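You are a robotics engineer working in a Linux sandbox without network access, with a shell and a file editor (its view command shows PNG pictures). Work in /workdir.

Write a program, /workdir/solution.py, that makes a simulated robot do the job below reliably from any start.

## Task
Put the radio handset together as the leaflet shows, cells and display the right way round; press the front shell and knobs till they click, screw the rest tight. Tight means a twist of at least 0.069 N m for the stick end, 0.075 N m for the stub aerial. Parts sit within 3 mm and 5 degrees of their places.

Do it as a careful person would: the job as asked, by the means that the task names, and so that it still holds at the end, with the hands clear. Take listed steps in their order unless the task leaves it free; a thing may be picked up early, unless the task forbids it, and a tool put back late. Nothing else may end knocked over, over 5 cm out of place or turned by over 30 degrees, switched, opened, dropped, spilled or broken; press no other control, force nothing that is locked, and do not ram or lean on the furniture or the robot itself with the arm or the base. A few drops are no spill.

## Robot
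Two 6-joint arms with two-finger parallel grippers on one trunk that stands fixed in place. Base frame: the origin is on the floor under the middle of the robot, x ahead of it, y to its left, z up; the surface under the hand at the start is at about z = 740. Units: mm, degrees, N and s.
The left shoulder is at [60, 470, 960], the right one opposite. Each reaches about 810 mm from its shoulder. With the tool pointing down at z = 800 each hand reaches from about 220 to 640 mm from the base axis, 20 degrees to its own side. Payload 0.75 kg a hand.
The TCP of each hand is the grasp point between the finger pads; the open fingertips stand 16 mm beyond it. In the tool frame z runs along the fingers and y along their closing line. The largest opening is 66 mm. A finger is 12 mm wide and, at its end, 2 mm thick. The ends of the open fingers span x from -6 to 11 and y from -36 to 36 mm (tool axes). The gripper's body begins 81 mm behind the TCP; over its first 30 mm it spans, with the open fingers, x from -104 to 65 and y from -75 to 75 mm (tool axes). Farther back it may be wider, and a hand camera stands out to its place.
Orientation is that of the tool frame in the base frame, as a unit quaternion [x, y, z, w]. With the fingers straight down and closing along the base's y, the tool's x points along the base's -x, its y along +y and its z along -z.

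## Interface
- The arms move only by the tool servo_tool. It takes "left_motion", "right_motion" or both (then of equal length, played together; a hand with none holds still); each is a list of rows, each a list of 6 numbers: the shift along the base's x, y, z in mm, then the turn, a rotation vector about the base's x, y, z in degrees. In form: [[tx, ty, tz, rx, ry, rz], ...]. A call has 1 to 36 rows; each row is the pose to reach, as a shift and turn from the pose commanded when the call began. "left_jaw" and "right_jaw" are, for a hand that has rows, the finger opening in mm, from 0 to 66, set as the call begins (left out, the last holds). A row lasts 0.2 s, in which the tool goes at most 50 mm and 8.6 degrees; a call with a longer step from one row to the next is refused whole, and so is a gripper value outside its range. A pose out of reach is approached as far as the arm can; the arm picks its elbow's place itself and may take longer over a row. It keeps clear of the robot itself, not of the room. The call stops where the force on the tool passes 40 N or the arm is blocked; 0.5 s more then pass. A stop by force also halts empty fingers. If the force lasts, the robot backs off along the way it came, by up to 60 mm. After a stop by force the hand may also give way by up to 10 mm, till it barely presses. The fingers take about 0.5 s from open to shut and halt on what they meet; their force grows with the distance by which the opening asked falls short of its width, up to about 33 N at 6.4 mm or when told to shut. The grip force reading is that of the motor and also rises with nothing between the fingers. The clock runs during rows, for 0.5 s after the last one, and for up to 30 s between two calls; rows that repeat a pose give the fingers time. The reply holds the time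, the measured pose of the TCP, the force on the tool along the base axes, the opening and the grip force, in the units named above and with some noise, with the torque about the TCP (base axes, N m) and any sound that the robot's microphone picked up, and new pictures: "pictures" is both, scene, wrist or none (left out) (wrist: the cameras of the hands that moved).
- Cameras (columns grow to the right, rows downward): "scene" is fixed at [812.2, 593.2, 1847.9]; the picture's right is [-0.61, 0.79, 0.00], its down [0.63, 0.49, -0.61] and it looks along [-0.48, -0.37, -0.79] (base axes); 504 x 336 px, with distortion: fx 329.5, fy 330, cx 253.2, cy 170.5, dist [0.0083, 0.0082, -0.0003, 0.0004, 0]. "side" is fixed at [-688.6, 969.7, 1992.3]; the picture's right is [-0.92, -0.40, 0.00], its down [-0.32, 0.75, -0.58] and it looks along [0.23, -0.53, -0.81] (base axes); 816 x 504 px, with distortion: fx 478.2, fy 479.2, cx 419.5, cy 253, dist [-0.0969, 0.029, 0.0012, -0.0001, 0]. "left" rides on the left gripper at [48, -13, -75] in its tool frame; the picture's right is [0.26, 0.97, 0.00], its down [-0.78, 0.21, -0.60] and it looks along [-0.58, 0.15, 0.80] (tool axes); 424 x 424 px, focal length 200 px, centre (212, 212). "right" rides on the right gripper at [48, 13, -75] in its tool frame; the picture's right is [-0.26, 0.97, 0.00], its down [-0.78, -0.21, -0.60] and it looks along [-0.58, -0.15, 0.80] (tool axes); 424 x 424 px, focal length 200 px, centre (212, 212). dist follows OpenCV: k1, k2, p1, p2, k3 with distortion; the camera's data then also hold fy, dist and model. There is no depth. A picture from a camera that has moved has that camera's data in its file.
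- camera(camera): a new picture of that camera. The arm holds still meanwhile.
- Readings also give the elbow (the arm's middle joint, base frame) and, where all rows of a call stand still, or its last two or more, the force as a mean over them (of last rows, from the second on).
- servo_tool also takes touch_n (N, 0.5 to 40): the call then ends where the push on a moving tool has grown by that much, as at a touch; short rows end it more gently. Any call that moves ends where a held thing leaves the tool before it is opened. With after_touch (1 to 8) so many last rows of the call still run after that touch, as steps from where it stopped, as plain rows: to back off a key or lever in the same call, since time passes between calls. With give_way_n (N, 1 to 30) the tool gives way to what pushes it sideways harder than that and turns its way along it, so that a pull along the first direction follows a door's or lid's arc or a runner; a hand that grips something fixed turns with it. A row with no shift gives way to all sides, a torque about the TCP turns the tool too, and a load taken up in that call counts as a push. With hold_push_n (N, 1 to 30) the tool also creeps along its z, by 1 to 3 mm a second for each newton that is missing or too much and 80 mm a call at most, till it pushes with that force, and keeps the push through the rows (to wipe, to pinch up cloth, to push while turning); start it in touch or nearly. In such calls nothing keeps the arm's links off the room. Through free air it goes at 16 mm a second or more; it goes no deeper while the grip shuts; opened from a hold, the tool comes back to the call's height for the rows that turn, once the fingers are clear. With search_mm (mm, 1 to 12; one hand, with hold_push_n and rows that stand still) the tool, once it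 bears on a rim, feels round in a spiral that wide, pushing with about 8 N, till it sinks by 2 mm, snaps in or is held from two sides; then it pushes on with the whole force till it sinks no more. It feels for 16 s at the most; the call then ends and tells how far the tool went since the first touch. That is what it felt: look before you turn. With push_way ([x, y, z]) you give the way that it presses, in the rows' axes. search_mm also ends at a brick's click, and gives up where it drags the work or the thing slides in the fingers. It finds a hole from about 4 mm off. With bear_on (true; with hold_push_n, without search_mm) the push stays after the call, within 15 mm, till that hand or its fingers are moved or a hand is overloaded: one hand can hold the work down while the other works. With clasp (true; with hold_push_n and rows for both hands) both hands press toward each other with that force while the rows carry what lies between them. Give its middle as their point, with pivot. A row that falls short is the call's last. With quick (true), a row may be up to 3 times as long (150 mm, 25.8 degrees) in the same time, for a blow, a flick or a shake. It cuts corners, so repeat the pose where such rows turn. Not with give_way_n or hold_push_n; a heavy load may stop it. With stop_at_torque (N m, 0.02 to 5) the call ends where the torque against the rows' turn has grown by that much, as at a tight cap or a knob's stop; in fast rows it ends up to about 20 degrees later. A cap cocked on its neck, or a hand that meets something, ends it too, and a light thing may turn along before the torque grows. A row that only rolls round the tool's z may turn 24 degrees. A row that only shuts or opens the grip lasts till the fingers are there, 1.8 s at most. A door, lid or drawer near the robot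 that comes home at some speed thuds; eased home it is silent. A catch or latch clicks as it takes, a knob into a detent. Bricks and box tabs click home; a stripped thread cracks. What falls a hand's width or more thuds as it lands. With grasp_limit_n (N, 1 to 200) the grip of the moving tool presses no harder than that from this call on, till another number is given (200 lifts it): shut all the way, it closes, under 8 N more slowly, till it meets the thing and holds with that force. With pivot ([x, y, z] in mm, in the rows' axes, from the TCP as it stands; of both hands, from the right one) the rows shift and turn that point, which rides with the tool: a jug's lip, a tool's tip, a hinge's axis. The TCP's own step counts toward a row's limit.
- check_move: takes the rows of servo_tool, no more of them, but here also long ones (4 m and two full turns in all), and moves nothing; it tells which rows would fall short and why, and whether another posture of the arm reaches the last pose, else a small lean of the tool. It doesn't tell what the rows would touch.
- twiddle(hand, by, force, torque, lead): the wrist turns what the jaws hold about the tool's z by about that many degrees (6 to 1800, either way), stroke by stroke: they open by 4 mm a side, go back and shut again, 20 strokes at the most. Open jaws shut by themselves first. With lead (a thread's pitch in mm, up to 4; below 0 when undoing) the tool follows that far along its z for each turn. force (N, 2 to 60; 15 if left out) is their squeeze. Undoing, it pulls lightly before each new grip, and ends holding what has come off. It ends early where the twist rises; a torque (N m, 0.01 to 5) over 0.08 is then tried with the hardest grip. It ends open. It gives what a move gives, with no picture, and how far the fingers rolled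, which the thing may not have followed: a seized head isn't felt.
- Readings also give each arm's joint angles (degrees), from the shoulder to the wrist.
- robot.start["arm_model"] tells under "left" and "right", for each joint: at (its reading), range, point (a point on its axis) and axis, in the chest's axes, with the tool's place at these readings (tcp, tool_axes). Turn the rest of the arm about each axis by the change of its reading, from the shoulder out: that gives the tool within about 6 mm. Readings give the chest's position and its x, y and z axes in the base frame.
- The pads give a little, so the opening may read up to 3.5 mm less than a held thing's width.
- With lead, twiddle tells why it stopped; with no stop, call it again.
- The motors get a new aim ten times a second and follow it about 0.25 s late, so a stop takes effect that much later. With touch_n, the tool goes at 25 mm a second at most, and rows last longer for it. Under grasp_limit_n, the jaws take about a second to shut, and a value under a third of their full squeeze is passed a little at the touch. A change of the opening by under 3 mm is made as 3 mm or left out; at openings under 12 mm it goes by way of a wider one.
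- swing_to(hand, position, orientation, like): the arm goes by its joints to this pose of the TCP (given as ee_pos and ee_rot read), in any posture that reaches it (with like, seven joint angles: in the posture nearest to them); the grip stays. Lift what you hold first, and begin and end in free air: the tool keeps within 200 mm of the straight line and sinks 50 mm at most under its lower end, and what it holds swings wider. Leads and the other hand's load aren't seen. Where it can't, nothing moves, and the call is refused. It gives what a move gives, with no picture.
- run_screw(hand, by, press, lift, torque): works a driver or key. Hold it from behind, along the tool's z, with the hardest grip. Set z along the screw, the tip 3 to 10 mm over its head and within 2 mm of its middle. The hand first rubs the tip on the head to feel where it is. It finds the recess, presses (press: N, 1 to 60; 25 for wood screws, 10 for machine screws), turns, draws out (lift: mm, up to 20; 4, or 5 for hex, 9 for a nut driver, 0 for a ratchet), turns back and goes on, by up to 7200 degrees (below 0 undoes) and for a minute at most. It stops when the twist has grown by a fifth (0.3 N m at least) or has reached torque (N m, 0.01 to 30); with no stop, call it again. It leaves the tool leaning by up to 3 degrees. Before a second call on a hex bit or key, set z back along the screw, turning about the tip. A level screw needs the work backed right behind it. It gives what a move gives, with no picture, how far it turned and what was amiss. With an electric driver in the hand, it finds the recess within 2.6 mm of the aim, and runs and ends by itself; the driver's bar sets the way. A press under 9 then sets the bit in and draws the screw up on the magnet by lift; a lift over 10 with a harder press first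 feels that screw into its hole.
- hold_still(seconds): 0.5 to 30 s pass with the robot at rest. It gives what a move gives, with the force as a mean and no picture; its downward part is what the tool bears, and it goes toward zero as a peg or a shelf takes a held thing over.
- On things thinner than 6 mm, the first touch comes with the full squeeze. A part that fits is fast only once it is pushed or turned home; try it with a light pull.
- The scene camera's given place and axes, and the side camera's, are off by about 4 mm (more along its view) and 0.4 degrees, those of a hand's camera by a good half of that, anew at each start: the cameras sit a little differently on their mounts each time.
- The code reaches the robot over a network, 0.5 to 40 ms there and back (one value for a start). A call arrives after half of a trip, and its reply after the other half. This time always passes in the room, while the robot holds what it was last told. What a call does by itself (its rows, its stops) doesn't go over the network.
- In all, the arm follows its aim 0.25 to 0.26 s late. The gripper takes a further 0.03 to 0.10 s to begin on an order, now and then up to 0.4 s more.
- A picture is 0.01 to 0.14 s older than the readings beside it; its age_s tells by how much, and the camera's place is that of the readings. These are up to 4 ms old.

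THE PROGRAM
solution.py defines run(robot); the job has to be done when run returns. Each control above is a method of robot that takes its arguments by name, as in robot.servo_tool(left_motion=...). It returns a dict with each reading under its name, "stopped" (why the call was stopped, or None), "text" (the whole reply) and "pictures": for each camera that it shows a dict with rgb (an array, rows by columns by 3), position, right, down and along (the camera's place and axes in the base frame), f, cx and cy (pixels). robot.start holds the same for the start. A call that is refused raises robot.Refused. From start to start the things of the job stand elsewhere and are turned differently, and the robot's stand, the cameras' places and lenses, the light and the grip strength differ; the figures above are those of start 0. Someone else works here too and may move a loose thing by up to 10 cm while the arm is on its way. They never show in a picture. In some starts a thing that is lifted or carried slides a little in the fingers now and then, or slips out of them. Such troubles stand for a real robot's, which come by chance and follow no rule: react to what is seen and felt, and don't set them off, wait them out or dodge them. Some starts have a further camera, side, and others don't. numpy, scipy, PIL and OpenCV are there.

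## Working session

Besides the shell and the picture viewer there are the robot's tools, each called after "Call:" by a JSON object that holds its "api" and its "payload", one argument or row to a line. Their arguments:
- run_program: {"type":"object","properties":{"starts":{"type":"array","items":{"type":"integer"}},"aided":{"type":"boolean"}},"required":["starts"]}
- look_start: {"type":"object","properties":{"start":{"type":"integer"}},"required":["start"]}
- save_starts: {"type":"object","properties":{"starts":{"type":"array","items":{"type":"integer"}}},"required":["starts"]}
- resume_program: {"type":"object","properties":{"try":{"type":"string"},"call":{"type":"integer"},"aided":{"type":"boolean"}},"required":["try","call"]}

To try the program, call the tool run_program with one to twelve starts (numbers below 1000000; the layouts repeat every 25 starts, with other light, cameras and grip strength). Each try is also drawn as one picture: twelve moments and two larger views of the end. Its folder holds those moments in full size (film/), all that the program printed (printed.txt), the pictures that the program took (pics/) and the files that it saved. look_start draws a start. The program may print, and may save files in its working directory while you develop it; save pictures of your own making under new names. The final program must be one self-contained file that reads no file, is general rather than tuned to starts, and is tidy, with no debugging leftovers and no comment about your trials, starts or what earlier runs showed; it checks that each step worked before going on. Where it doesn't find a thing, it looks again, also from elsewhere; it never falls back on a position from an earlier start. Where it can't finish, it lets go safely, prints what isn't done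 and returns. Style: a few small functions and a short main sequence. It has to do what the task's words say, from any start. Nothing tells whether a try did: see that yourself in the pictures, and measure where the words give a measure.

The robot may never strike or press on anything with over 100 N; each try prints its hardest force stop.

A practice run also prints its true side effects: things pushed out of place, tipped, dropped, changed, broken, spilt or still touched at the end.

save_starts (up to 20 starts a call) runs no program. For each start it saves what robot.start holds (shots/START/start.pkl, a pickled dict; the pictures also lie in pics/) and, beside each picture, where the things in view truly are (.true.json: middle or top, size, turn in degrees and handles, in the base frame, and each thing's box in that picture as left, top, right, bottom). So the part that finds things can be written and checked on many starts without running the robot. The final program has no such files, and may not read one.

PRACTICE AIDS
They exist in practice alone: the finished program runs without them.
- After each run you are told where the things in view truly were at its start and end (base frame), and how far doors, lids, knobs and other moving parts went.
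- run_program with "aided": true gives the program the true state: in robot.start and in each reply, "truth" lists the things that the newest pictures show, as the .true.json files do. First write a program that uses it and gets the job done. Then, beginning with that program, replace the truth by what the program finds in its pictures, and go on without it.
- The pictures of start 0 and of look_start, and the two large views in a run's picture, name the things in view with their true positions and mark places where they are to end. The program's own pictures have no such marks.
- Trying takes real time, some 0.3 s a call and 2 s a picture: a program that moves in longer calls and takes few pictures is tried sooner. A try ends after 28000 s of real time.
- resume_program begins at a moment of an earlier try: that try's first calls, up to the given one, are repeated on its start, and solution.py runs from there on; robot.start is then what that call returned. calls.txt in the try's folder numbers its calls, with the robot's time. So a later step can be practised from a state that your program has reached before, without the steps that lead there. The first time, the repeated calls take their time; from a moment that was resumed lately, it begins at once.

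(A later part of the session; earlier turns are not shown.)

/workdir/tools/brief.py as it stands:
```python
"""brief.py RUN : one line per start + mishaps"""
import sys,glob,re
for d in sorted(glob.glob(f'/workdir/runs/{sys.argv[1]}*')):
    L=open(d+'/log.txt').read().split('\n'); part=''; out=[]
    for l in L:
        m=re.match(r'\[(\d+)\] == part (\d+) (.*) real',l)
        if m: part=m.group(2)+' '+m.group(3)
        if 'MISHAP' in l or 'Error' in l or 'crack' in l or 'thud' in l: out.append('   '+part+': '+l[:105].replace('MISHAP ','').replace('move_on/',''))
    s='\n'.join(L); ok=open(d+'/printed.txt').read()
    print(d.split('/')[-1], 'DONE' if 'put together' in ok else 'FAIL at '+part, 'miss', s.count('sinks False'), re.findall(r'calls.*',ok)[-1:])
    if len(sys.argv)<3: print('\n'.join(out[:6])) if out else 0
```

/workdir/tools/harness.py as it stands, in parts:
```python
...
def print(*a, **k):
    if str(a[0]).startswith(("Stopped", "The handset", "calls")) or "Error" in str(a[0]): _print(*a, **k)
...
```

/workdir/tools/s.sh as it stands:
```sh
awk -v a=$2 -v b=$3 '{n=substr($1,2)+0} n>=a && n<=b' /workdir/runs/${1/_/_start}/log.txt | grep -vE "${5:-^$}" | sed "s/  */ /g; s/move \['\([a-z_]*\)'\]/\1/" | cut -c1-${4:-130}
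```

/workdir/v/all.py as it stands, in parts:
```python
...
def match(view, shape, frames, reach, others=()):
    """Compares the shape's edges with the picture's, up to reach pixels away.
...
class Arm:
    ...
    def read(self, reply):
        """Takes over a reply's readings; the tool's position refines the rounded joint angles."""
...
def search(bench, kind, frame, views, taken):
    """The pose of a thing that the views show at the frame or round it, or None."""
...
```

Call:
{"api": "run_program", "payload": {
  "starts": [437,440,441,444,425,426,428,429,430,431,434,435],
  "aided": true
}}

```text
start 437: the program ran to its end; ended at 1847 s after 982 calls; force stops 0; side effects: none; picture: runs/036_start437/film.png
truly, at the start (base frame, mm): handset cell middle [316.0, 334.0, 763.0], turned -156.0 degrees; handset cell middle [327.0, 235.0, 763.0], turned 28.0 degrees; radio module middle [321.0, -223.0, 763.0], turned -62.0 degrees; display unit middle [336.0, -93.0, 767.0], turned 17.0 degrees; toggle switch middle [511.0, -101.0, 778.0], turned 141.0 degrees; toggle switch middle [634.0, -292.0, 764.0], turned -25.0 degrees; toggle switch middle [287.0, -118.0, 764.0], turned -137.0 degrees; toggle switch middle [594.0, -308.0, 764.0], turned 0.0 degrees; potentiometer middle [326.0, -313.0, 760.0], turned -94.0 degrees; stick gimbal middle [600.0, 16.0, 779.0], turned 156.0 degrees; potentiometer middle [507.0, -137.0, 774.0], turned -1.0 degrees; stick gimbal middle [629.0, 151.0, 773.0], turned 98.0 degrees; trim knob middle [360.0, -209.0, 761.0], turned -90.0 degrees; stick end middle [460.0, -130.0, 761.0], turned 15.0 degrees; trim knob middle [379.0, -288.0, 761.0], turned 71.0 degrees; stick end middle [278.0, -67.0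, 747.0], turned -108.0 degrees
truly, at the end (base frame, mm): handset cell middle [436.0, 584.0, 753.0], turned -174.0 degrees; handset cell middle [343.0, 574.0, 753.0], turned -174.0 degrees; radio module middle [397.0, 513.0, 753.0], turned -174.0 degrees; display unit middle [393.0, 549.0, 757.0], turned -174.0 degrees; toggle switch middle [474.0, 489.0, 768.0], turned -84.0 degrees; toggle switch middle [450.0, 486.0, 768.0], turned -84.0 degrees; toggle switch middle [350.0, 475.0, 768.0], turned -174.0 degrees; toggle switch middle [327.0, 473.0, 768.0], turned 96.0 degrees; potentiometer middle [378.0, 479.0, 764.0], turned 96.0 degrees; stick gimbal middle [447.0, 532.0, 769.0], turned -174.0 degrees; stick gimbal middle [343.0, 521.0, 769.0], turned -174.0 degrees; trim knob middle [422.0, 483.0, 783.0], turned -119.0 degrees; trim knob middle [378.0, 479.0, 783.0], turned 172.0 degrees; stick end middle [447.0, 532.0, 795.0], turned 127.0 degrees; handset front shell middle [394.0, 535.0, 771.0], turned -174.0 degrees; stub aerial middle [404.0, 449.0, 809.0], turned -115.0 degrees
The handset is put together.
calls 982 real 1790s cpu 83s

start 440: the program ran to its end; ended at 2402 s after 1240 calls; force stops 0; side effects: none; picture: runs/036_start440/film.png
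truly, at the start (base frame, mm): handset cell middle [467.0, 281.0, 749.0], turned -18.0 degrees; handset cell middle [376.0, 103.0, 763.0], turned 103.0 degrees; radio module middle [468.0, -407.0, 758.0], turned 127.0 degrees; display unit middle [395.0, 15.0, 767.0], turned -63.0 degrees; toggle switch middle [571.0, -185.0, 778.0], turned -113.0 degrees; toggle switch middle [325.0, -231.0, 764.0], turned -35.0 degrees; toggle switch middle [608.0, -428.0, 764.0], turned 106.0 degrees; toggle switch middle [399.0, -422.0, 764.0], turned -84.0 degrees; potentiometer middle [387.0, -50.0, 774.0], turned -22.0 degrees; stick gimbal middle [681.0, -338.0, 773.0], turned 174.0 degrees; potentiometer middle [334.0, -187.0, 747.0], turned -4.0 degrees; stick gimbal middle [606.0, -267.0, 779.0], turned -2.0 degrees; trim knob middle [420.0, -304.0, 761.0], turned -122.0 degrees; stick end middle [499.0, -241.0, 761.0], turned 43.0 degrees; trim knob middle [410.0, -356.0, 761.0], turned -90.0 degrees; stick end middle [477.0, -329.0, 761.0], turned -63.0 degrees
truly, at the end (base frame, mm): handset cell middle [514.0, 465.0, 753.0], turned 72.0 degrees; radio module middle [436.0, 441.0, 753.0], turned -108.0 degrees; display unit middle [470.0, 430.0, 757.0], turned 72.0 degrees; toggle switch middle [382.0, 381.0, 768.0], turned -108.0 degrees; toggle switch middle [389.0, 404.0, 768.0], turned 72.0 degrees; toggle switch middle [421.0, 499.0, 768.0], turned 162.0 degrees; toggle switch middle [428.0, 522.0, 768.0], turned -19.0 degrees; potentiometer middle [398.0, 431.0, 764.0], turned 72.0 degrees; stick gimbal middle [433.0, 388.0, 769.0], turned -18.0 degrees; potentiometer middle [412.0, 472.0, 764.0], turned -108.0 degrees; stick gimbal middle [465.0, 486.0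, 769.0], turned 162.0 degrees; trim knob middle [412.0, 472.0, 783.0], turned 50.0 degrees; stick end middle [433.0, 388.0, 795.0], turned 18.0 degrees; trim knob middle [398.0, 431.0, 783.0], turned -156.0 degrees; stick end middle [465.0, 486.0, 795.0], turned 28.0 degrees; handset front shell middle [456.0, 434.0, 771.0], turned 72.0 degrees
The handset is put together.
calls 1240 real 2242s cpu 212s

start 441: the program ran to its end; ended at 1836 s after 957 calls; force stops 0; side effects: none; picture: runs/036_start441/film.png
truly, at the start (base frame, mm): handset cell middle [430.0, 232.0, 749.0], turned -176.0 degrees; handset cell middle [338.0, 104.0, 749.0], turned 101.0 degrees; radio module middle [537.0, -275.0, 763.0], turned -66.0 degrees; display unit middle [347.0, -293.0, 762.0], turned 7.0 degrees; toggle switch middle [391.0, -192.0, 778.0], turned 150.0 degrees; toggle switch middle [410.0, -116.0, 778.0], turned -128.0 degrees; toggle switch middle [419.0, -460.0, 764.0], turned 106.0 degrees; toggle switch middle [363.0, -238.0, 778.0], turned 10.0 degrees; potentiometer middle [562.0, -234.0, 774.0], turned 10.0 degrees; stick gimbal middle [707.0, -417.0, 765.0], turned 102.0 degrees; potentiometer middle [514.0, -483.0, 760.0], turned -31.0 degrees; stick gimbal middle [674.0, -160.0, 775.0], turned -19.0 degrees; trim knob middle [410.0, -312.0, 761.0], turned 32.0 degrees; stick end middle [422.0, 9.0, 761.0], turned 10.0 degrees; trim knob middle [424.0, -373.0, 761.0], turned -123.0 degrees; stick end middle [345.0, -402.0, 747.0], turned -106.0 degrees
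truly, at the end (base frame, mm): handset cell middle [407.0, 315.0, 753.0], turned 7.0 degrees; handset cell middle [501.0, 325.0, 753.0], turned 6.0 degrees; radio module middle [447.0, 387.0, 753.0], turned 6.0 degrees; display unit middle [451.0, 351.0, 757.0], turned 6.0 degrees; toggle switch middle [370.0, 411.0, 768.0], turned -84.0 degrees; toggle switch middle [394.0, 413.0, 768.0], turned -84.0 degrees; toggle switch middle [493.0, 424.0, 768.0], turned -174.0 degrees; toggle switch middle [517.0, 427.0, 768.0], turned -84.0 degrees; potentiometer middle [422.0, 416.0, 764.0], turned 6.0 degrees; stick gimbal middle [397.0, 367.0, 769.0], turned -174.0 degrees; potentiometer middle [465.0, 421.0, 764.0], turned 6.0 degrees; stick gimbal middle [500.0, 379.0, 769.0], turned -84.0 degrees; trim knob middle [465.0, 421.0, 783.0], turned -133.0 degrees; stick end middle [500.0, 379.0, 796.0], turned 131.0 degrees; trim knob middle [422.0, 416.0, 783.0], turned -171.0 degrees; stick end middle [397.0, 367.0, 795.0], turned 133.0 degrees
The handset is put together.
calls 957 real 1726s cpu 77s

start 444: the program ran to its end; ended at 2082 s after 1075 calls; force stops 0; side effects: none; picture: runs/036_start444/film.png
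truly, at the start (base frame, mm): handset cell middle [460.0, 185.0, 763.0], turned 175.0 degrees; handset cell middle [390.0, 87.0, 749.0], turned 75.0 degrees; radio module middle [633.0, -477.0, 752.0], turned 140.0 degrees; display unit middle [595.0, -275.0, 767.0], turned 90.0 degrees; toggle switch middle [399.0, -64.0, 764.0], turned 56.0 degrees; toggle switch middle [431.0, -217.0, 778.0], turned -145.0 degrees; toggle switch middle [386.0, -290.0, 764.0], turned -111.0 degrees; toggle switch middle [694.0, -473.0, 764.0], turned 13.0 degrees; potentiometer middle [509.0, -311.0, 774.0], turned 176.0 degrees; stick gimbal middle [676.0, -394.0, 779.0], turned 106.0 degrees; potentiometer middle [545.0, -267.0, 774.0], turned 162.0 degrees; stick gimbal middle [687.0, -301.0, 779.0], turned 11.0 degrees; trim knob middle [460.0, -359.0, 761.0], turned -90.0 degrees; stick end middle [504.0, 140.0, 761.0], turned 58.0 degrees; trim knob middle [427.0, -465.0, 748.0], turned 4.0 degrees; stick end middle [434.0, -3.0, 761.0], turned 13.0 degrees
truly, at the end (base frame, mm): handset cell middle [557.0, 329.0, 753.0], turned 13.0 degrees; handset cell middle [465.0, 309.0, 753.0], turned 13.0 degrees; radio module middle [497.0, 384.0, 753.0], turned 13.0 degrees; display unit middle [505.0, 349.0, 757.0], turned 13.0 degrees; toggle switch middle [417.0, 399.0, 768.0], turned -167.0 degrees; toggle switch middle [441.0, 405.0, 768.0], turned -77.0 degrees; toggle switch middle [539.0, 427.0, 768.0], turned -167.0 degrees; toggle switch middle [562.0, 432.0, 768.0], turned 13.0 degrees; potentiometer middle [511.0, 421.0, 764.0], turned -167.0 degrees; stick gimbal middle [449.0, 359.0, 769.0], turned -167.0 degrees; potentiometer middle [468.0, 411.0, 764.0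], turned 13.0 degrees; stick gimbal middle [551.0, 382.0, 769.0], turned -167.0 degrees; trim knob middle [511.0, 421.0, 783.0], turned 97.0 degrees; stick end middle [551.0, 382.0, 796.0], turned 127.0 degrees; trim knob middle [468.0, 411.0, 783.0], turned -163.0 degrees; stick end middle [449.0, 359.0, 795.0], turned 16.0 degrees
The handset is put together.
calls 1075 real 1996s cpu 88s

start 425: the program ran to its end; ended at 1790 s after 943 calls; force stops 0; side effects: none; picture: runs/036_start425/film.png
truly, at the start (base frame, mm): handset cell middle [412.0, 392.0, 763.0], turned -80.0 degrees; handset cell middle [348.0, 268.0, 759.0], turned -20.0 degrees; radio module middle [419.0, -297.0, 749.0], turned 97.0 degrees; display unit middle [376.0, -15.0, 767.0], turned -57.0 degrees; toggle switch middle [335.0, 56.0, 764.0], turned 92.0 degrees; toggle switch middle [337.0, 131.0, 747.0], turned -147.0 degrees; toggle switch middle [347.0, -144.0, 764.0], turned 133.0 degrees; toggle switch middle [522.0, -153.0, 778.0], turned 70.0 degrees; potentiometer middle [386.0, 170.0, 774.0], turned 128.0 degrees; stick gimbal middle [654.0, -93.0, 779.0], turned 172.0 degrees; potentiometer middle [543.0, -83.0, 774.0], turned -121.0 degrees; stick gimbal middle [676.0, 103.0, 775.0], turned 45.0 degrees; trim knob middle [425.0, -95.0, 761.0], turned -7.0 degrees; stick end middle [369.0, -176.0, 761.0], turned -165.0 degrees; trim knob middle [411.0, -255.0, 747.0], turned -178.0 degrees; stick end middle [340.0, 179.0, 747.0], turned 165.0 degrees
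truly, at the end (base frame, mm): handset cell middle [504.0, 605.0, 753.0], turned 89.0 degrees; handset cell middle [503.0, 511.0, 753.0], turned 89.0 degrees; radio module middle [436.0, 559.0, 753.0], turned -91.0 degrees; display unit middle [472.0, 558.0, 757.0], turned 89.0 degrees; toggle switch middle [403.0, 485.0, 768.0], turned 179.0 degrees; toggle switch middle [403.0, 509.0, 768.0], turned -1.0 degrees; toggle switch middle [405.0, 609.0, 768.0], turned 179.0 degrees; toggle switch middle [405.0, 633.0, 768.0], turned 179.0 degrees; potentiometer middle [404.0, 581.0, 764.0], turned 179.0 degrees; stick gimbal middle [449.0, 506.0, 769.0], turned 89.0 degrees; potentiometer middle [403.0, 537.0, 764.0], turned -91.0 degrees; stick gimbal middle [451.0, 610.0, 769.0], turned -1.0 degrees; trim knob middle [403.0, 537.0, 783.0], turned 28.0 degrees; stick end middle [451.0, 610.0, 796.0], turned -171.0 degrees; trim knob middle [404.0, 581.0, 783.0], turned -40.0 degrees; stick end middle [449.0, 506.0, 795.0], turned 41.0 degrees
The handset is put together.
calls 943 real 1712s cpu 77s

start 426: the program ran to its end; ended at 1927 s after 1019 calls; force stops 0; side effects: none; picture: runs/036_start426/film.png
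truly, at the start (base frame, mm): handset cell middle [422.0, 314.0, 763.0], turned -144.0 degrees; handset cell middle [439.0, 157.0, 763.0], turned 157.0 degrees; radio module middle [402.0, 31.0, 759.0], turned 54.0 degrees; display unit middle [575.0, -181.0, 767.0], turned 68.0 degrees; toggle switch middle [636.0, -240.0, 778.0], turned -71.0 degrees; toggle switch middle [533.0, -249.0, 778.0], turned -111.0 degrees; toggle switch middle [370.0, -262.0, 747.0], turned -72.0 degrees; toggle switch middle [678.0, -289.0, 778.0], turned 95.0 degrees; potentiometer middle [621.0, -341.0, 747.0], turned 34.0 degrees; stick gimbal middle [740.0, -263.0, 772.0], turned -141.0 degrees; potentiometer middle [396.0, -109.0, 760.0], turned -171.0 degrees; stick gimbal middle [729.0, -158.0, 774.0], turned 20.0 degrees; trim knob middle [460.0, -209.0, 761.0], turned -90.0 degrees; stick end middle [541.0, -130.0, 761.0], turned -44.0 degrees; trim knob middle [472.0, -279.0, 761.0], turned 114.0 degrees; stick end middle [443.0, 74.0, 761.0], turned -54.0 degrees
truly, at the end (base frame, mm): handset cell middle [414.0, 586.0, 753.0], turned -87.0 degrees; handset cell middle [420.0, 492.0, 753.0], turned -87.0 degrees; radio module middle [485.0, 543.0, 753.0], turned -86.0 degrees; display unit middle [449.0, 541.0, 757.0], turned -86.0 degrees; toggle switch middle [512.0, 619.0, 768.0], turned 3.0 degrees; toggle switch middle [513.0, 596.0, 768.0], turned -86.0 degrees; toggle switch middle [520.0, 496.0, 768.0], turned -87.0 degrees; toggle switch middle [521.0, 472.0, 768.0], turned -177.0 degrees; stick gimbal middle [467.0, 594.0, 769.0], turned 4.0 degrees; potentiometer middle [515.0, 567.0, 764.0], turned -177.0 degrees; stick gimbal middle [473.0, 491.0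, 769.0], turned 3.0 degrees; trim knob middle [515.0, 567.0, 783.0], turned -44.0 degrees; stick end middle [467.0, 594.0, 796.0], turned 41.0 degrees; trim knob middle [518.0, 524.0, 783.0], turned -25.0 degrees; handset front shell middle [463.0, 542.0, 771.0], turned -87.0 degrees; stub aerial middle [548.0, 547.0, 809.0], turned -118.0 degrees
The handset is put together.
calls 1019 real 1832s cpu 77s

start 428: the program ran to its end; ended at 1975 s after 990 calls; force stops 0; side effects: none; picture: runs/036_start428/film.png
truly, at the start (base frame, mm): handset cell middle [348.0, 295.0, 763.0], turned 143.0 degrees; handset cell middle [332.0, 119.0, 763.0], turned 112.0 degrees; radio module middle [292.0, -321.0, 756.0], turned -13.0 degrees; display unit middle [567.0, -338.0, 767.0], turned -9.0 degrees; toggle switch middle [425.0, -170.0, 778.0], turned -76.0 degrees; toggle switch middle [394.0, 150.0, 778.0], turned -82.0 degrees; toggle switch middle [471.0, -207.0, 778.0], turned 92.0 degrees; toggle switch middle [292.0, -170.0, 764.0], turned -137.0 degrees; potentiometer middle [350.0, -132.0, 774.0], turned -54.0 degrees; stick gimbal middle [598.0, -122.0, 779.0], turned 5.0 degrees; potentiometer middle [348.0, -395.0, 760.0], turned -135.0 degrees; stick gimbal middle [629.0, -196.0, 774.0], turned -158.0 degrees; trim knob middle [360.0, -259.0, 761.0], turned -90.0 degrees; stick end middle [488.0, -128.0, 761.0], turned 89.0 degrees; trim knob middle [360.0, -306.0, 761.0], turned -90.0 degrees; stick end middle [290.0, -7.0, 747.0], turned -120.0 degrees
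truly, at the end (base frame, mm): handset cell middle [381.0, 412.0, 753.0], turned 12.0 degrees; handset cell middle [472.0, 432.0, 753.0], turned 13.0 degrees; display unit middle [419.0, 452.0, 757.0], turned 13.0 degrees; toggle switch middle [332.0, 502.0, 768.0], turned -167.0 degrees; toggle switch middle [356.0, 508.0, 768.0], turned 13.0 degrees; toggle switch middle [453.0, 529.0, 768.0], turned 13.0 degrees; toggle switch middle [477.0, 534.0, 768.0], turned -167.0 degrees; potentiometer middle [383.0, 513.0, 764.0], turned -78.0 degrees; stick gimbal middle [364.0, 462.0, 769.0], turned -167.0 degrees; stick gimbal middle [465.0, 485.0, 769.0], turned -168.0 degrees; trim knob middle [383.0, 513.0, 783.0], turned 171.0 degrees; stick end middle [465.0, 485.0, 795.0], turned -58.0 degrees; trim knob middle [426.0, 523.0, 783.0], turned -164.0 degrees; stick end middle [364.0, 462.0, 795.0], turned -133.0 degrees; handset front shell middle [416.0, 466.0, 771.0], turned 13.0 degrees; stub aerial middle [397.0, 550.0, 809.0], turned -152.0 degrees
The handset is put together.
calls 990 real 1990s cpu 113s

start 429: the program ran to its end; ended at 1712 s after 922 calls; force stops 0; side effects: none; picture: runs/036_start429/film.png
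truly, at the start (base frame, mm): handset cell middle [322.0, 287.0, 749.0], turned 118.0 degrees; handset cell middle [370.0, 226.0, 763.0], turned 147.0 degrees; radio module middle [529.0, -316.0, 749.0], turned -3.0 degrees; display unit middle [575.0, -318.0, 753.0], turned 85.0 degrees; toggle switch middle [656.0, -327.0, 747.0], turned -171.0 degrees; toggle switch middle [386.0, -24.0, 778.0], turned 60.0 degrees; toggle switch middle [346.0, -58.0, 764.0], turned 25.0 degrees; toggle switch middle [418.0, 117.0, 778.0], turned -36.0 degrees; potentiometer middle [339.0, -252.0, 747.0], turned 152.0 degrees; stick gimbal middle [681.0, 50.0, 772.0], turned 1.0 degrees; potentiometer middle [373.0, -117.0, 774.0], turned 65.0 degrees; stick gimbal middle [673.0, -84.0, 775.0], turned -145.0 degrees; trim knob middle [410.0, -209.0, 761.0], turned -90.0 degrees; stick end middle [519.0, -103.0, 761.0], turned 76.0 degrees; trim knob middle [414.0, -276.0, 761.0], turned -102.0 degrees; stick end middle [330.0, -314.0, 747.0], turned -144.0 degrees
truly, at the end (base frame, mm): handset cell middle [499.0, 575.0, 753.0], turned 170.0 degrees; handset cell middle [406.0, 591.0, 753.0], turned 169.0 degrees; radio module middle [441.0, 517.0, 753.0], turned 170.0 degrees; display unit middle [447.0, 553.0, 757.0], turned 170.0 degrees; toggle switch middle [509.0, 473.0, 768.0], turned -10.0 degrees; toggle switch middle [485.0, 477.0, 768.0], turned -100.0 degrees; toggle switch middle [386.0, 494.0, 768.0], turned -10.0 degrees; toggle switch middle [363.0, 498.0, 768.0], turned -10.0 degrees; potentiometer middle [414.0, 489.0, 764.0], turned -100.0 degrees; stick gimbal middle [495.0, 522.0, 769.0], turned -100.0 degrees; potentiometer middle [457.0, 482.0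, 764.0], turned 170.0 degrees; stick gimbal middle [393.0, 540.0, 769.0], turned 80.0 degrees; trim knob middle [457.0, 482.0, 783.0], turned -132.0 degrees; stick end middle [495.0, 522.0, 795.0], turned -163.0 degrees; trim knob middle [414.0, 489.0, 783.0], turned 89.0 degrees; handset front shell middle [445.0, 539.0, 771.0], turned 170.0 degrees
The handset is put together.
calls 922 real 1670s cpu 80s

start 430: the program ran to its end; ended at 1687 s after 893 calls; force stops 0; side effects: none; picture: runs/036_start430/film.png
truly, at the start (base frame, mm): handset cell middle [416.0, 383.0, 749.0], turned -156.0 degrees; handset cell middle [419.0, 262.0, 763.0], turned -77.0 degrees; radio module middle [432.0, -156.0, 763.0], turned 59.0 degrees; display unit middle [380.0, -48.0, 767.0], turned 153.0 degrees; toggle switch middle [554.0, -326.0, 764.0], turned -169.0 degrees; toggle switch middle [351.0, 34.0, 764.0], turned 179.0 degrees; toggle switch middle [504.0, -108.0, 778.0], turned 107.0 degrees; toggle switch middle [445.0, -201.0, 778.0], turned 121.0 degrees; potentiometer middle [332.0, 104.0, 747.0], turned -149.0 degrees; stick gimbal middle [631.0, -148.0, 779.0], turned -139.0 degrees; potentiometer middle [338.0, -137.0, 747.0], turned -121.0 degrees; stick gimbal middle [707.0, -261.0, 765.0], turned 154.0 degrees; trim knob middle [394.0, -217.0, 761.0], turned -89.0 degrees; stick end middle [335.0, -168.0, 747.0], turned -77.0 degrees; trim knob middle [400.0, -286.0, 761.0], turned 15.0 degrees; stick end middle [346.0, 309.0, 749.0], turned -143.0 degrees
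truly, at the end (base frame, mm): handset cell middle [483.0, 581.0, 753.0], turned -169.0 degrees; handset cell middle [391.0, 563.0, 753.0], turned -169.0 degrees; radio module middle [450.0, 507.0, 753.0], turned -169.0 degrees; display unit middle [443.0, 542.0, 757.0], turned -169.0 degrees; toggle switch middle [529.0, 489.0, 768.0], turned 101.0 degrees; toggle switch middle [505.0, 485.0, 768.0], turned -169.0 degrees; toggle switch middle [407.0, 466.0, 768.0], turned -79.0 degrees; toggle switch middle [384.0, 461.0, 768.0], turned -79.0 degrees; potentiometer middle [478.0, 479.0, 764.0], turned -169.0 degrees; stick gimbal middle [498.0, 530.0, 769.0], turned -169.0 degrees; stick gimbal middle [397.0, 510.0, 769.0], turned -169.0 degrees; trim knob middle [478.0, 479.0, 783.0], turned -126.0 degrees; trim knob middle [435.0, 471.0, 783.0], turned -137.0 degrees; stick end middle [498.0, 530.0, 796.0], turned -171.0 degrees; handset front shell middle [446.0, 528.0, 771.0], turned -169.0 degrees; stub aerial middle [462.0, 444.0, 809.0], turned -10.0 degrees
The handset is put together.
calls 893 real 1689s cpu 80s

start 431: the program ran to its end; ended at 2034 s after 1032 calls; force stops 0; side effects: none; picture: runs/036_start431/film.png
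truly, at the start (base frame, mm): handset cell middle [338.0, 276.0, 749.0], turned -146.0 degrees; handset cell middle [402.0, -14.0, 763.0], turned 175.0 degrees; radio module middle [673.0, -435.0, 758.0], turned -63.0 degrees; display unit middle [337.0, -278.0, 760.0], turned -136.0 degrees; toggle switch middle [507.0, -285.0, 778.0], turned -113.0 degrees; toggle switch middle [492.0, -367.0, 778.0], turned 112.0 degrees; toggle switch middle [413.0, -486.0, 764.0], turned -100.0 degrees; toggle switch middle [453.0, -230.0, 778.0], turned 88.0 degrees; potentiometer middle [388.0, -232.0, 774.0], turned 127.0 degrees; stick gimbal middle [606.0, -427.0, 779.0], turned -106.0 degrees; potentiometer middle [485.0, -234.0, 774.0], turned 92.0 degrees; stick gimbal middle [674.0, -117.0, 775.0], turned 70.0 degrees; trim knob middle [415.0, -389.0, 761.0], turned -14.0 degrees; stick end middle [346.0, -393.0, 747.0], turned 159.0 degrees; trim knob middle [397.0, -436.0, 761.0], turned 79.0 degrees; stick end middle [332.0, 109.0, 747.0], turned 180.0 degrees
truly, at the end (base frame, mm): handset cell middle [464.0, 291.0, 753.0], turned 32.0 degrees; handset cell middle [544.0, 340.0, 753.0], turned 32.0 degrees; radio module middle [469.0, 372.0, 753.0], turned 31.0 degrees; display unit middle [488.0, 342.0, 757.0], turned 31.0 degrees; toggle switch middle [389.0, 361.0, 768.0], turned 122.0 degrees; toggle switch middle [410.0, 374.0, 768.0], turned -149.0 degrees; toggle switch middle [495.0, 426.0, 768.0], turned 31.0 degrees; toggle switch middle [516.0, 438.0, 768.0], turned 121.0 degrees; potentiometer middle [434.0, 388.0, 764.0], turned 121.0 degrees; stick gimbal middle [432.0, 333.0, 769.0], turned -149.0 degrees; potentiometer middle [471.0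, 411.0, 764.0], turned 31.0 degrees; stick gimbal middle [521.0, 388.0, 769.0], turned -148.0 degrees; trim knob middle [471.0, 411.0, 783.0], turned -165.0 degrees; stick end middle [432.0, 333.0, 795.0], turned 64.0 degrees; trim knob middle [434.0, 388.0, 783.0], turned -113.0 degrees; handset front shell middle [481.0, 354.0, 771.0], turned 31.0 degrees
The handset is put together.
calls 1032 real 1921s cpu 82s

start 434: the program ran to its end; ended at 1940 s after 998 calls; force stops 0; side effects: none; picture: runs/036_start434/film.png
truly, at the start (base frame, mm): handset cell middle [379.0, 172.0, 749.0], turned -91.0 degrees; handset cell middle [465.0, 103.0, 763.0], turned 90.0 degrees; radio module middle [412.0, -221.0, 763.0], turned 12.0 degrees; display unit middle [394.0, -134.0, 762.0], turned -47.0 degrees; toggle switch middle [509.0, -392.0, 778.0], turned -37.0 degrees; toggle switch middle [597.0, 51.0, 778.0], turned -51.0 degrees; toggle switch middle [715.0, -408.0, 764.0], turned 76.0 degrees; toggle switch middle [616.0, -420.0, 764.0], turned -121.0 degrees; potentiometer middle [451.0, 23.0, 774.0], turned 37.0 degrees; stick gimbal middle [699.0, -238.0, 779.0], turned 41.0 degrees; potentiometer middle [474.0, -425.0, 760.0], turned 119.0 degrees; stick gimbal middle [748.0, -351.0, 765.0], turned -59.0 degrees; trim knob middle [459.0, -343.0, 761.0], turned -28.0 degrees; stick end middle [570.0, 94.0, 761.0], turned -128.0 degrees; trim knob middle [447.0, -387.0, 761.0], turned -48.0 degrees; stick end middle [415.0, 68.0, 761.0], turned 140.0 degrees
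truly, at the end (base frame, mm): handset cell middle [452.0, 379.0, 753.0], turned 10.0 degrees; handset cell middle [544.0, 396.0, 753.0], turned 10.0 degrees; radio module middle [487.0, 454.0, 753.0], turned -170.0 degrees; display unit middle [493.0, 418.0, 757.0], turned 10.0 degrees; toggle switch middle [409.0, 473.0, 768.0], turned 100.0 degrees; toggle switch middle [432.0, 477.0, 768.0], turned 10.0 degrees; toggle switch middle [531.0, 494.0, 768.0], turned 100.0 degrees; toggle switch middle [554.0, 498.0, 768.0], turned -170.0 degrees; potentiometer middle [459.0, 481.0, 764.0], turned 100.0 degrees; stick gimbal middle [438.0, 432.0, 769.0], turned 100.0 degrees; stick gimbal middle [540.0, 449.0, 769.0], turned -80.0 degrees; trim knob middle [503.0, 489.0, 783.0], turned -111.0 degrees; trim knob middle [459.0, 481.0, 783.0], turned -168.0 degrees; stick end middle [438.0, 432.0, 795.0], turned 40.0 degrees; handset front shell middle [491.0, 432.0, 771.0], turned 10.0 degrees; stub aerial middle [476.0, 517.0, 809.0], turned -68.0 degrees
The handset is put together.
calls 998 real 1855s cpu 94s

start 435: the program ran to its end; ended at 1838 s after 965 calls; force stops 0; side effects: none; picture: runs/036_start435/film.png
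truly, at the start (base frame, mm): handset cell middle [317.0, 181.0, 749.0], turned -111.0 degrees; handset cell middle [443.0, 72.0, 763.0], turned -165.0 degrees; radio module middle [539.0, -229.0, 763.0], turned -172.0 degrees; display unit middle [608.0, -413.0, 761.0], turned 138.0 degrees; toggle switch middle [347.0, -140.0, 764.0], turned -61.0 degrees; toggle switch middle [407.0, -407.0, 764.0], turned -127.0 degrees; toggle switch middle [375.0, -244.0, 778.0], turned 89.0 degrees; toggle switch middle [325.0, -283.0, 764.0], turned -49.0 degrees; potentiometer middle [330.0, -49.0, 760.0], turned 34.0 degrees; stick gimbal middle [688.0, -375.0, 772.0], turned -11.0 degrees; potentiometer middle [552.0, -425.0, 747.0], turned -101.0 degrees; stick gimbal middle [675.0, -59.0, 774.0], turned 179.0 degrees; trim knob middle [439.0, -242.0, 761.0], turned 7.0 degrees; stick end middle [333.0, 58.0, 747.0], turned -147.0 degrees; trim knob middle [422.0, -341.0, 761.0], turned -69.0 degrees; stick end middle [475.0, -419.0, 747.0], turned -164.0 degrees
truly, at the end (base frame, mm): handset cell middle [520.0, 397.0, 753.0], turned 16.0 degrees; handset cell middle [429.0, 372.0, 753.0], turned 16.0 degrees; radio module middle [456.0, 449.0, 753.0], turned 16.0 degrees; display unit middle [466.0, 414.0, 757.0], turned 16.0 degrees; toggle switch middle [376.0, 460.0, 768.0], turned -164.0 degrees; toggle switch middle [399.0, 467.0, 768.0], turned -164.0 degrees; toggle switch middle [496.0, 494.0, 768.0], turned 16.0 degrees; toggle switch middle [519.0, 500.0, 768.0], turned -164.0 degrees; potentiometer middle [469.0, 486.0, 764.0], turned 106.0 degrees; stick gimbal middle [410.0, 422.0, 769.0], turned -164.0 degrees; potentiometer middle [426.0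, 474.0, 764.0], turned 16.0 degrees; stick gimbal middle [510.0, 450.0, 769.0], turned 105.0 degrees; trim knob middle [426.0, 474.0, 783.0], turned 149.0 degrees; stick end middle [510.0, 450.0, 796.0], turned 116.0 degrees; trim knob middle [469.0, 486.0, 783.0], turned 121.0 degrees; stick end middle [410.0, 422.0, 795.0], turned 28.0 degrees
The handset is put together.
calls 965 real 1774s cpu 92s
```

```bash
cd /workdir; cp -r src v/src036; python tools/brief.py 036; cat runs/036_start437/printed.txt | tail -20; ls runs/036_start437
```

```text
036_start425 DONE miss 0 ['calls 943 real 1712s cpu 77s']
   14 knob: [498] approach/track it is not where it was
   15 knob: [627] fasten/press_home it does not click
036_start426 DONE miss 0 ['calls 1019 real 1832s cpu 77s']
   12 blue gimbal: [470] approach/track it is not where it was
036_start428 DONE miss 1 ['calls 990 real 1990s cpu 113s']
   0 back shell: [55] take_hold the fingers are 8.4 mm apart
   0 back shell: [73] put_down/travel stopped in row 6 (left hand): the held thing left the tool; the comma
   0 back shell: [80] recover/seek_handset/track_handset the handset is not where it was
   12 blue gimbal: [525] look_over/seat_votes/track_handset the handset is not where it was
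036_start429 DONE miss 0 ['calls 922 real 1670s cpu 80s']
036_start430 DONE miss 0 ['calls 893 real 1689s cpu 80s']
036_start431 DONE miss 1 ['calls 1032 real 1921s cpu 82s']
   17 stick end: [801] approach/track it is not where it was
036_start434 DONE miss 1 ['calls 998 real 1855s cpu 94s']
   7 green toggle: [292] approach/track it is not where it was
   14 knob: [580] approach/track it is not where it was
036_start435 DONE miss 0 ['calls 965 real 1774s cpu 92s']
   12 blue gimbal: [443] insert/travel stopped in row 12 (left hand): the held thing left the tool; the comma
   12 blue gimbal: [470] insert/travel stopped in row 11 (left hand): the held thing left the tool; the comma
036_start437 DONE miss 0 ['calls 982 real 1790s cpu 83s']
   2 cell: [125] insert/travel stopped in row 8 (left hand): the held thing left the tool; the comman
036_start440 DONE miss 0 ['calls 1240 real 2242s cpu 212s']
   0 back shell: [63] put_down/travel stopped in row 13 (left hand): the held thing left the tool; the comm
   0 back shell: [70] recover/seek_handset/track_handset the handset is not where it was
   2 cell: [158] insert/travel stopped in row 26 (left hand): the held thing left the tool; the comma
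   2 cell: [185] straddle something is in the way
   2 cell: [210] straddle something is in the way
   2 cell: [235] straddle something is in the way
036_start441 DONE miss 1 ['calls 957 real 1726s cpu 77s']
036_start444 DONE miss 0 ['calls 1075 real 1996s cpu 88s']
   1 radio module: [68] approach/track it is not where it was
   14 knob: [638] approach/track it is not where it was
The handset is put together.
calls 982 real 1790s cpu 83s
calls.txt
ck
film
film.png
log.txt
pics
printed.txt
rec.pkl
solution.py
```

```bash
cd /workdir && for d in runs/036*; do echo -n "${d:15} "; grep -E "tighten True" $d/log.txt | awk '{printf "%s ", $4}'; grep SOUND $d/log.txt | sed 's/.*heard //' | cut -c1-30 | sort | uniq -c | tr '\n' ' ' | sed 's/  */ /g'; echo; done; tools/s.sh 036_437 700 1000 120 "move|press" | grep -E "roll|tighten|==" | tail -22
```

```text
25 0.16 0.19 0.16  3 snap 
26 0.19 0.15 0.16  3 snap 
28 0.18 0.17 0.17  3 snap 
29 0.15 0.16 0.18  3 snap 
30 0.16 0.16 0.16  3 snap 
31 0.15 0.15 0.17  3 snap 
34 0.15 0.16 0.22  3 snap 
35 0.17 0.15 0.18  3 snap 
37 0.16 0.19 0.17  3 snap 
40 0.16 0.17 0.19  3 snap 
41 0.17 0.16 0.17  3 snap 
44 0.18 0.15 0.16  3 snap 
[873] tighten True 0.19 truth err [ 4.8 -0.9 2.5] tilt 0 yaw -52.0
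[880] == part 18 aerial real 1595s cpu 79s
[895] == part 18 aerial real 1615s cpu 80s
[926] == part 18 aerial real 1657s cpu 82s
[933] roll -122 [409.3 450.8 795.8] T 0.02 truth err [ 1.8 -0.9 0.4] tilt 0 yaw -115.0
[936] roll 122 [408.3 450.2 795.2] T 0.04 truth err [ 1.8 -0.9 0.4] tilt 0 yaw 2.0
[939] roll -122 [409.3 450.4 795.8] T 0.02 truth err [ 1.8 -0.9 0.4] tilt 0 yaw 2.0
[942] roll 122 [408.1 450.3 794.9] T -0.01 truth err [2.8 0.1 1.4] tilt 0 yaw 118.0
[945] roll -122 [408.5 449.8 795.8] T -0.01 truth err [2.8 0.1 1.4] tilt 0 yaw 118.0
[948] roll 122 [407.6 450.4 795.2] T 0.0 truth err [2.8 0.1 1.4] tilt 0 yaw -126.0
[951] roll -122 [408. 449.8 795.5] T 0.02 truth err [2.8 0.1 1.4] tilt 0 yaw -126.0
[954] roll 122 [407.5 450.3 794.6] T -0.01 truth err [2.8 0.1 2.4] tilt 0 yaw -11.0
[957] roll -122 [407.5 450.1 795.1] T -0.06 truth err [2.8 0.1 2.4] tilt 0 yaw -11.0
[960] roll 122 [406.4 449.8 794. ] T 0.01 truth err [3.8 0.1 2.4] tilt 0 yaw 105.0
[963] roll -122 [407.1 449.3 794.5] T 0.0 truth err [3.8 0.1 2.4] tilt 0 yaw 105.0
[966] roll 122 [405.4 450.4 793.9] T -0.09 truth err [4.8 1.1 2.4] tilt 0 yaw -104.0
[967] roll 90 [405.5 450.3 793.9] T 0.09 truth err [4.8 1.1 2.4] tilt 0 yaw -105.0
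[968] roll 93 [405.5 450.2 793.9] T 0.14 truth err [4.8 1.1 2.4] tilt 0 yaw -107.0
[969] roll 95 [405.5 450.2 793.9] T 0.15 truth err [4.8 1.1 2.4] tilt 0 yaw -110.0
[970] roll 98 [405.3 450.3 794. ] T 0.15 truth err [4.8 1.1 2.4] tilt 0 yaw -112.0
[971] roll 100 [405.3 450.3 794. ] T 0.17 truth err [4.8 1.1 2.4] tilt 0 yaw -115.0
[971] tighten True 0.17 truth err [4.8 1.1 2.4] tilt 0 yaw -115.0
```

```bash
cd /workdir && tools/s.sh 036_425 600 660 130 "move" | head -40; echo; tools/s.sh 036_440 150 400 150 "move|handset moved" | head -50
```

```text
[604] EXCESS 0.1
[609] sinks True [ 1.2 0.2 0. 0.1 -0.3 -0. ]
[614] shows seated 1 truth err [-2.8 -0.5 -1. ] tilt 0 yaw -38.0
[614] == part 15 knob real 1077s cpu 67s
[620] press 5 [-0.3 -0. -0.3] [-0.8, -0.6, 8.2]
[621] press 10 [-0.6 0.1 -0.5] [0.6, 0.0, 11.4]
[622] press 15 [-0.6 0.2 -0.9] [2.9, 0.6, 18.7]
[623] press 20 [-0.7 0.3 -1. ] [1.5, 0.2, 21.2]
[624] press 25 [-0.9 0.3 -1.2] [7.2, 1.4, 26.4]
[625] press 30 [-0.8 0.3 -1.4] [5.0, 2.2, 28.0]
[626] press 35 [-1.1 0.2 -1.6] [6.1, 0.1, 28.6]
[627] press 42 [-1.2 0.7 -2.7] [7.0, 0.2, 30.6]
[627] MISHAP fasten/press_home it does not click
[627] == part 15 knob real 1106s cpu 67s
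[628] SOUND heard snap
[635] shows seated 1 truth err [-3. -0.3 0.3] tilt 0 yaw -39.0
[635] == part 15 knob real 1114s cpu 67s
[641] press 5 [-0.2 -0. -0.4] [3.4, 0.4, 8.3]
[647] == part 16 stick end real 1127s cpu 68s
[649] plan left cost 15.7 final False w 14.0 open 24.0 tilt 35/36 from [339.7 186.8 747.1] tilt 90 to [474.3 357.6 756.2] tilt 19

[158] STOP stopped in row 26 (left hand): the held thing left the tool; the commanded pose is now the measured one
[158] == part 2 cell real 426s cpu 69s
[164] SEEK
[174] found [545.7 263.2 749. ] tilt 90 False truth err [ 6.2 -2.8 -0. ] tilt 47 yaw -180.0
[174] == part 2 cell real 444s cpu 72s
[174] plan left cost 6.1 final True w 18.0 open 24.0 tilt 15/0 from [545.7 263.2 749. ] tilt 90 to [495.2 339. 753.2] tilt 90
[185] == part 2 cell real 463s cpu 73s
[189] SEEK
[200] found [545.8 263.2 749.3] tilt 90 False truth err [ 6.3 -2.7 0.4] tilt 47 yaw -180.0
[200] == part 2 cell real 482s cpu 76s
[200] plan left cost 5.6 final True w 18.0 open 24.0 tilt 15/0 from [545.8 263.2 749.3] tilt 90 to [495.4 338.7 753. ] tilt 90
[210] == part 2 cell real 501s cpu 77s
[214] SEEK
[225] found [545.8 263.1 749.4] tilt 90 False truth err [ 6.3 -2.8 0.4] tilt 47 yaw -180.0
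[225] == part 2 cell real 521s cpu 80s
[225] plan left cost 6.7 final True w 18.0 open 24.0 tilt 16/5 from [545.8 263.1 749.4] tilt 90 to [495.7 338.8 752.9] tilt 90
[235] == part 2 cell real 543s cpu 81s
[239] SEEK
[249] found [545.4 264.3 748.9] tilt 90 False truth err [ 5.9 -2.3 -0.1] tilt 47 yaw -180.0
[249] == part 2 cell real 561s cpu 83s
[249] plan left cost 6.3 final True w 18.0 open 24.0 tilt 16/5 from [545.4 264.3 748.9] tilt 90 to [495.6 339.5 753.1] tilt 90
[259] == part 2 cell real 580s cpu 84s
[263] SEEK
[273] found [545.5 264.2 748.9] tilt 90 False truth err [ 6. -2.2 -0.1] tilt 47 yaw -180.0
[273] == part 2 cell real 600s cpu 86s
[273] plan left cost 7.5 final True w 18.0 open 24.0 tilt 16/5 from [545.5 264.2 748.9] tilt 90 to [495.6 339.4 753.2] tilt 90
[296] sinks True [-1.4 1. -0.1 0.2 0.2 0.2]
[301] shows seated 1 truth err [ 6.9 -2.8 -0.3] tilt 33 yaw 75.0
[301] == part 3 cell real 648s cpu 87s
[301] plan left cost 1.7 final True w 18.0 open 28.0 tilt 0/0 from [387.7 69.1 763. ] tilt 90 to [518.2 429.5 752.9] tilt 90
[322] sinks True [-0.5 -0.6 0.9 -0.2 -0.3 0.2]
[327] shows seated 1 truth err [ 6.6 -0.9 0.1] tilt 0 yaw 75.0
[327] == part 4 display real 678s cpu 89s
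[327] plan left cost 0.3 final True w 40.0 open 50.0 tilt 1/0 from [401.5 12.1 754. ] tilt 1 to [483.3 423.9 744.2] tilt 0
[340] sinks True [ 0.2 -0.6 0.5 0. -0.1 0. ]
[345] shows seated 1 truth err [ 5.9 -1. 0.5] tilt 0 yaw 75.0
[345] == part 5 red toggle real 704s cpu 90s
[345] plan right cost 21.6 final False w 14.0 open 24.0 tilt 10/10 from [ 577.7 -189. 754. ] tilt 0 to [386.4 47.8 754. ] tilt 0
[360] == part 5 red toggle real 726s cpu 91s
[360] plan left cost 0.0 final True w 14.0 open 24.0 tilt 0/0 from [386.8 47.3 754. ] tilt 0 to [397.7 369.6 744.2] tilt 0
[382] sinks True [-0.7 -0.2 -0. 0.1 -0.4 -0.1]
[387] shows seated 1 truth err [ 8.4 -1.8 -0.1] tilt 0 yaw -105.0
[387] == part 6 yellow toggle real 758s cpu 92s
[387] plan right cost 21.6 final False w 14.0 open 24.0 tilt 10/10 from [ 331.6 -232.7 740.1] tilt 0 to [386.4 47.8 754. ] tilt 0
```

```bash
cd /workdir && python - <<'E'
import glob,re
for d in sorted(glob.glob('runs/03[456]*/log.txt')):
    out=[];last=None;part=''
    L=open(d).read().split('\n')
    for i,l in enumerate(L):
        m=re.match(r'\[\d+\] == part (\d+)',l)
        if m: part=m.group(1)
        if 'SOUND heard snap' in l:
            c=[x for x in L[i-3:i+2] if 'press' in x and 'MISHAP' not in x]
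            if c:
                def f(x):
                    m=re.search(r'press (\d+) \[(.*?)\] \[(.*?)\]',x); return f"{m.group(1)}:{float(m.group(2).split()[2]):.1f}/{float(m.group(3).split(',')[2]):.0f}"
                out.append(part+' '+' '.join(f(x) for x in c[-2:]))
            else: out.append(part+' early')
    print(d[5:17].replace('start','')+d[17:18],' | '.join(out))
E
```

```text
034_301/ 13 15:-0.6/21 20:-1.4/21 | 14 15:-1.3/22 20:-1.9/21 | 15 early
034_302/ 13 20:-0.8/19 25:-1.4/24 | 14 10:-0.8/15 15:-1.6/19 | 15 10:-0.5/13 15:-1.6/14
034_304/ 13 10:-0.4/15 15:-1.3/15 | 14 20:-0.9/24 25:-1.7/21 | 15 25:-1.0/27 30:-1.9/25
034_305/ 13 25:-0.9/23 30:-1.8/28 | 14 15:-0.9/22 20:-2.0/20 | 15 10:-0.8/14 15:-1.8/18
034_306/ 13 15:-0.6/18 20:-1.4/19 | 14 15:-0.6/19 20:-1.7/18 | 15 5:-0.4/10 10:-1.3/9
034_307/ 13 10:-1.0/16 15:-1.6/16 | 14 35:-2.3/28 42:-3.8/27 | 15 15:-0.6/18 20:-1.7/18
034_308/ 13 10:-0.4/17 15:-1.7/19 | 14 20:-2.4/22 25:-3.3/21 | 15 25:-1.9/25 30:-3.2/25
034_309/ 
034_310/ 
034_311/ 13 20:-0.7/22 25:-1.7/26 | 14 10:-0.7/12 15:-1.8/15 | 15 15:-1.1/16 20:-2.1/19
034_319/ 
034_320/ 13 15:-0.6/21 20:-1.3/21 | 14 20:-1.7/22 25:-2.6/22 | 15 10:-0.9/14 15:-1.7/17
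035_402/ 13 15:-0.8/20 20:-1.8/25 | 14 10:-0.5/13 15:-1.7/18 | 15 25:-1.5/24 30:-2.5/25
035_412/ 
035_414/ 13 15:-0.3/19 20:-1.0/17 | 14 15:-0.9/18 20:-1.7/19 | 15 20:-1.0/23 25:-1.7/25
035_415/ 
035_416/ 
035_417/ 13 15:-0.2/21 20:-1.2/25 | 14 25:-0.9/27 30:-1.9/26 | 15 10:-0.5/14 15:-1.2/12
035_418/ 13 20:-0.6/24 25:-1.3/27 | 14 20:-0.7/23 25:-1.4/26 | 15 20:-0.9/22 25:-1.7/24
035_419/ 
035_421/ 13 25:-1.7/24 30:-2.6/26 | 14 25:-1.4/24 30:-2.2/25 | 15 5:-1.1/2
035_422/ 13 10:-0.3/15 15:-1.1/18 | 14 15:-1.8/18 20:-2.9/23 | 15 15:-1.0/18 20:-1.8/20
035_423/ 13 15:-0.6/18 20:-1.2/25 | 14 5:-0.3/12 10:-1.3/11 | 15 20:-1.3/20 25:-2.2/24
035_424/ 13 15:-0.4/20 20:-1.2/23 | 14 20:-0.6/26 25:-1.5/25 | 15 20:-1.1/23 25:-2.0/24
036_425/ 13 25:-1.0/21 30:-1.8/27 | 14 20:-0.8/21 25:-1.7/22 | 15 42:-2.7/31
036_426/ 13 20:-1.0/24 25:-1.8/24 | 14 15:-0.8/21 20:-1.7/23 | 15 15:-1.4/20 20:-2.3/23
036_428/ 13 20:-0.1/20 25:-1.1/20 | 14 25:-1.1/26 30:-1.6/27 | 15 15:-0.7/19 20:-1.6/18
036_429/ 13 20:-0.8/20 25:-1.4/22 | 14 15:-0.6/18 20:-1.5/21 | 15 10:-0.7/13 15:-1.7/18
036_430/ 13 15:-0.5/22 20:-1.3/20 | 14 20:-1.2/22 25:-1.9/23 | 15 10:-0.8/16 15:-1.8/17
036_431/ 13 15:-0.4/17 20:-1.6/24 | 14 10:-0.4/16 15:-1.3/18 | 15 20:-1.1/20 25:-2.2/24
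036_434/ 13 10:-0.4/17 15:-1.2/18 | 14 10:-0.5/14 15:-1.5/16 | 15 20:-0.9/24 25:-1.5/23
036_435/ 13 15:-1.3/20 20:-2.1/20 | 14 20:-1.5/23 25:-2.2/23 | 15 10:-0.8/15 15:-1.5/16
036_437/ 13 15:-0.5/20 20:-1.4/21 | 14 15:-0.7/17 20:-1.9/18 | 15 10:-0.7/12 15:-1.5/14
036_440/ 13 25:-0.6/23 30:-1.1/29 | 14 25:-0.6/24 30:-1.6/24 | 15 10:-0.5/16 15:-1.7/16
036_441/ 13 15:-0.7/19 20:-1.6/20 | 14 10:-0.8/15 15:-1.8/16 | 15 10:-1.0/15 15:-1.7/20
036_444/ 13 20:-0.3/24 25:-1.3/30 | 14 5:-0.5/10 10:-1.3/14 | 15 15:-1.1/22 20:-2.0/24
```

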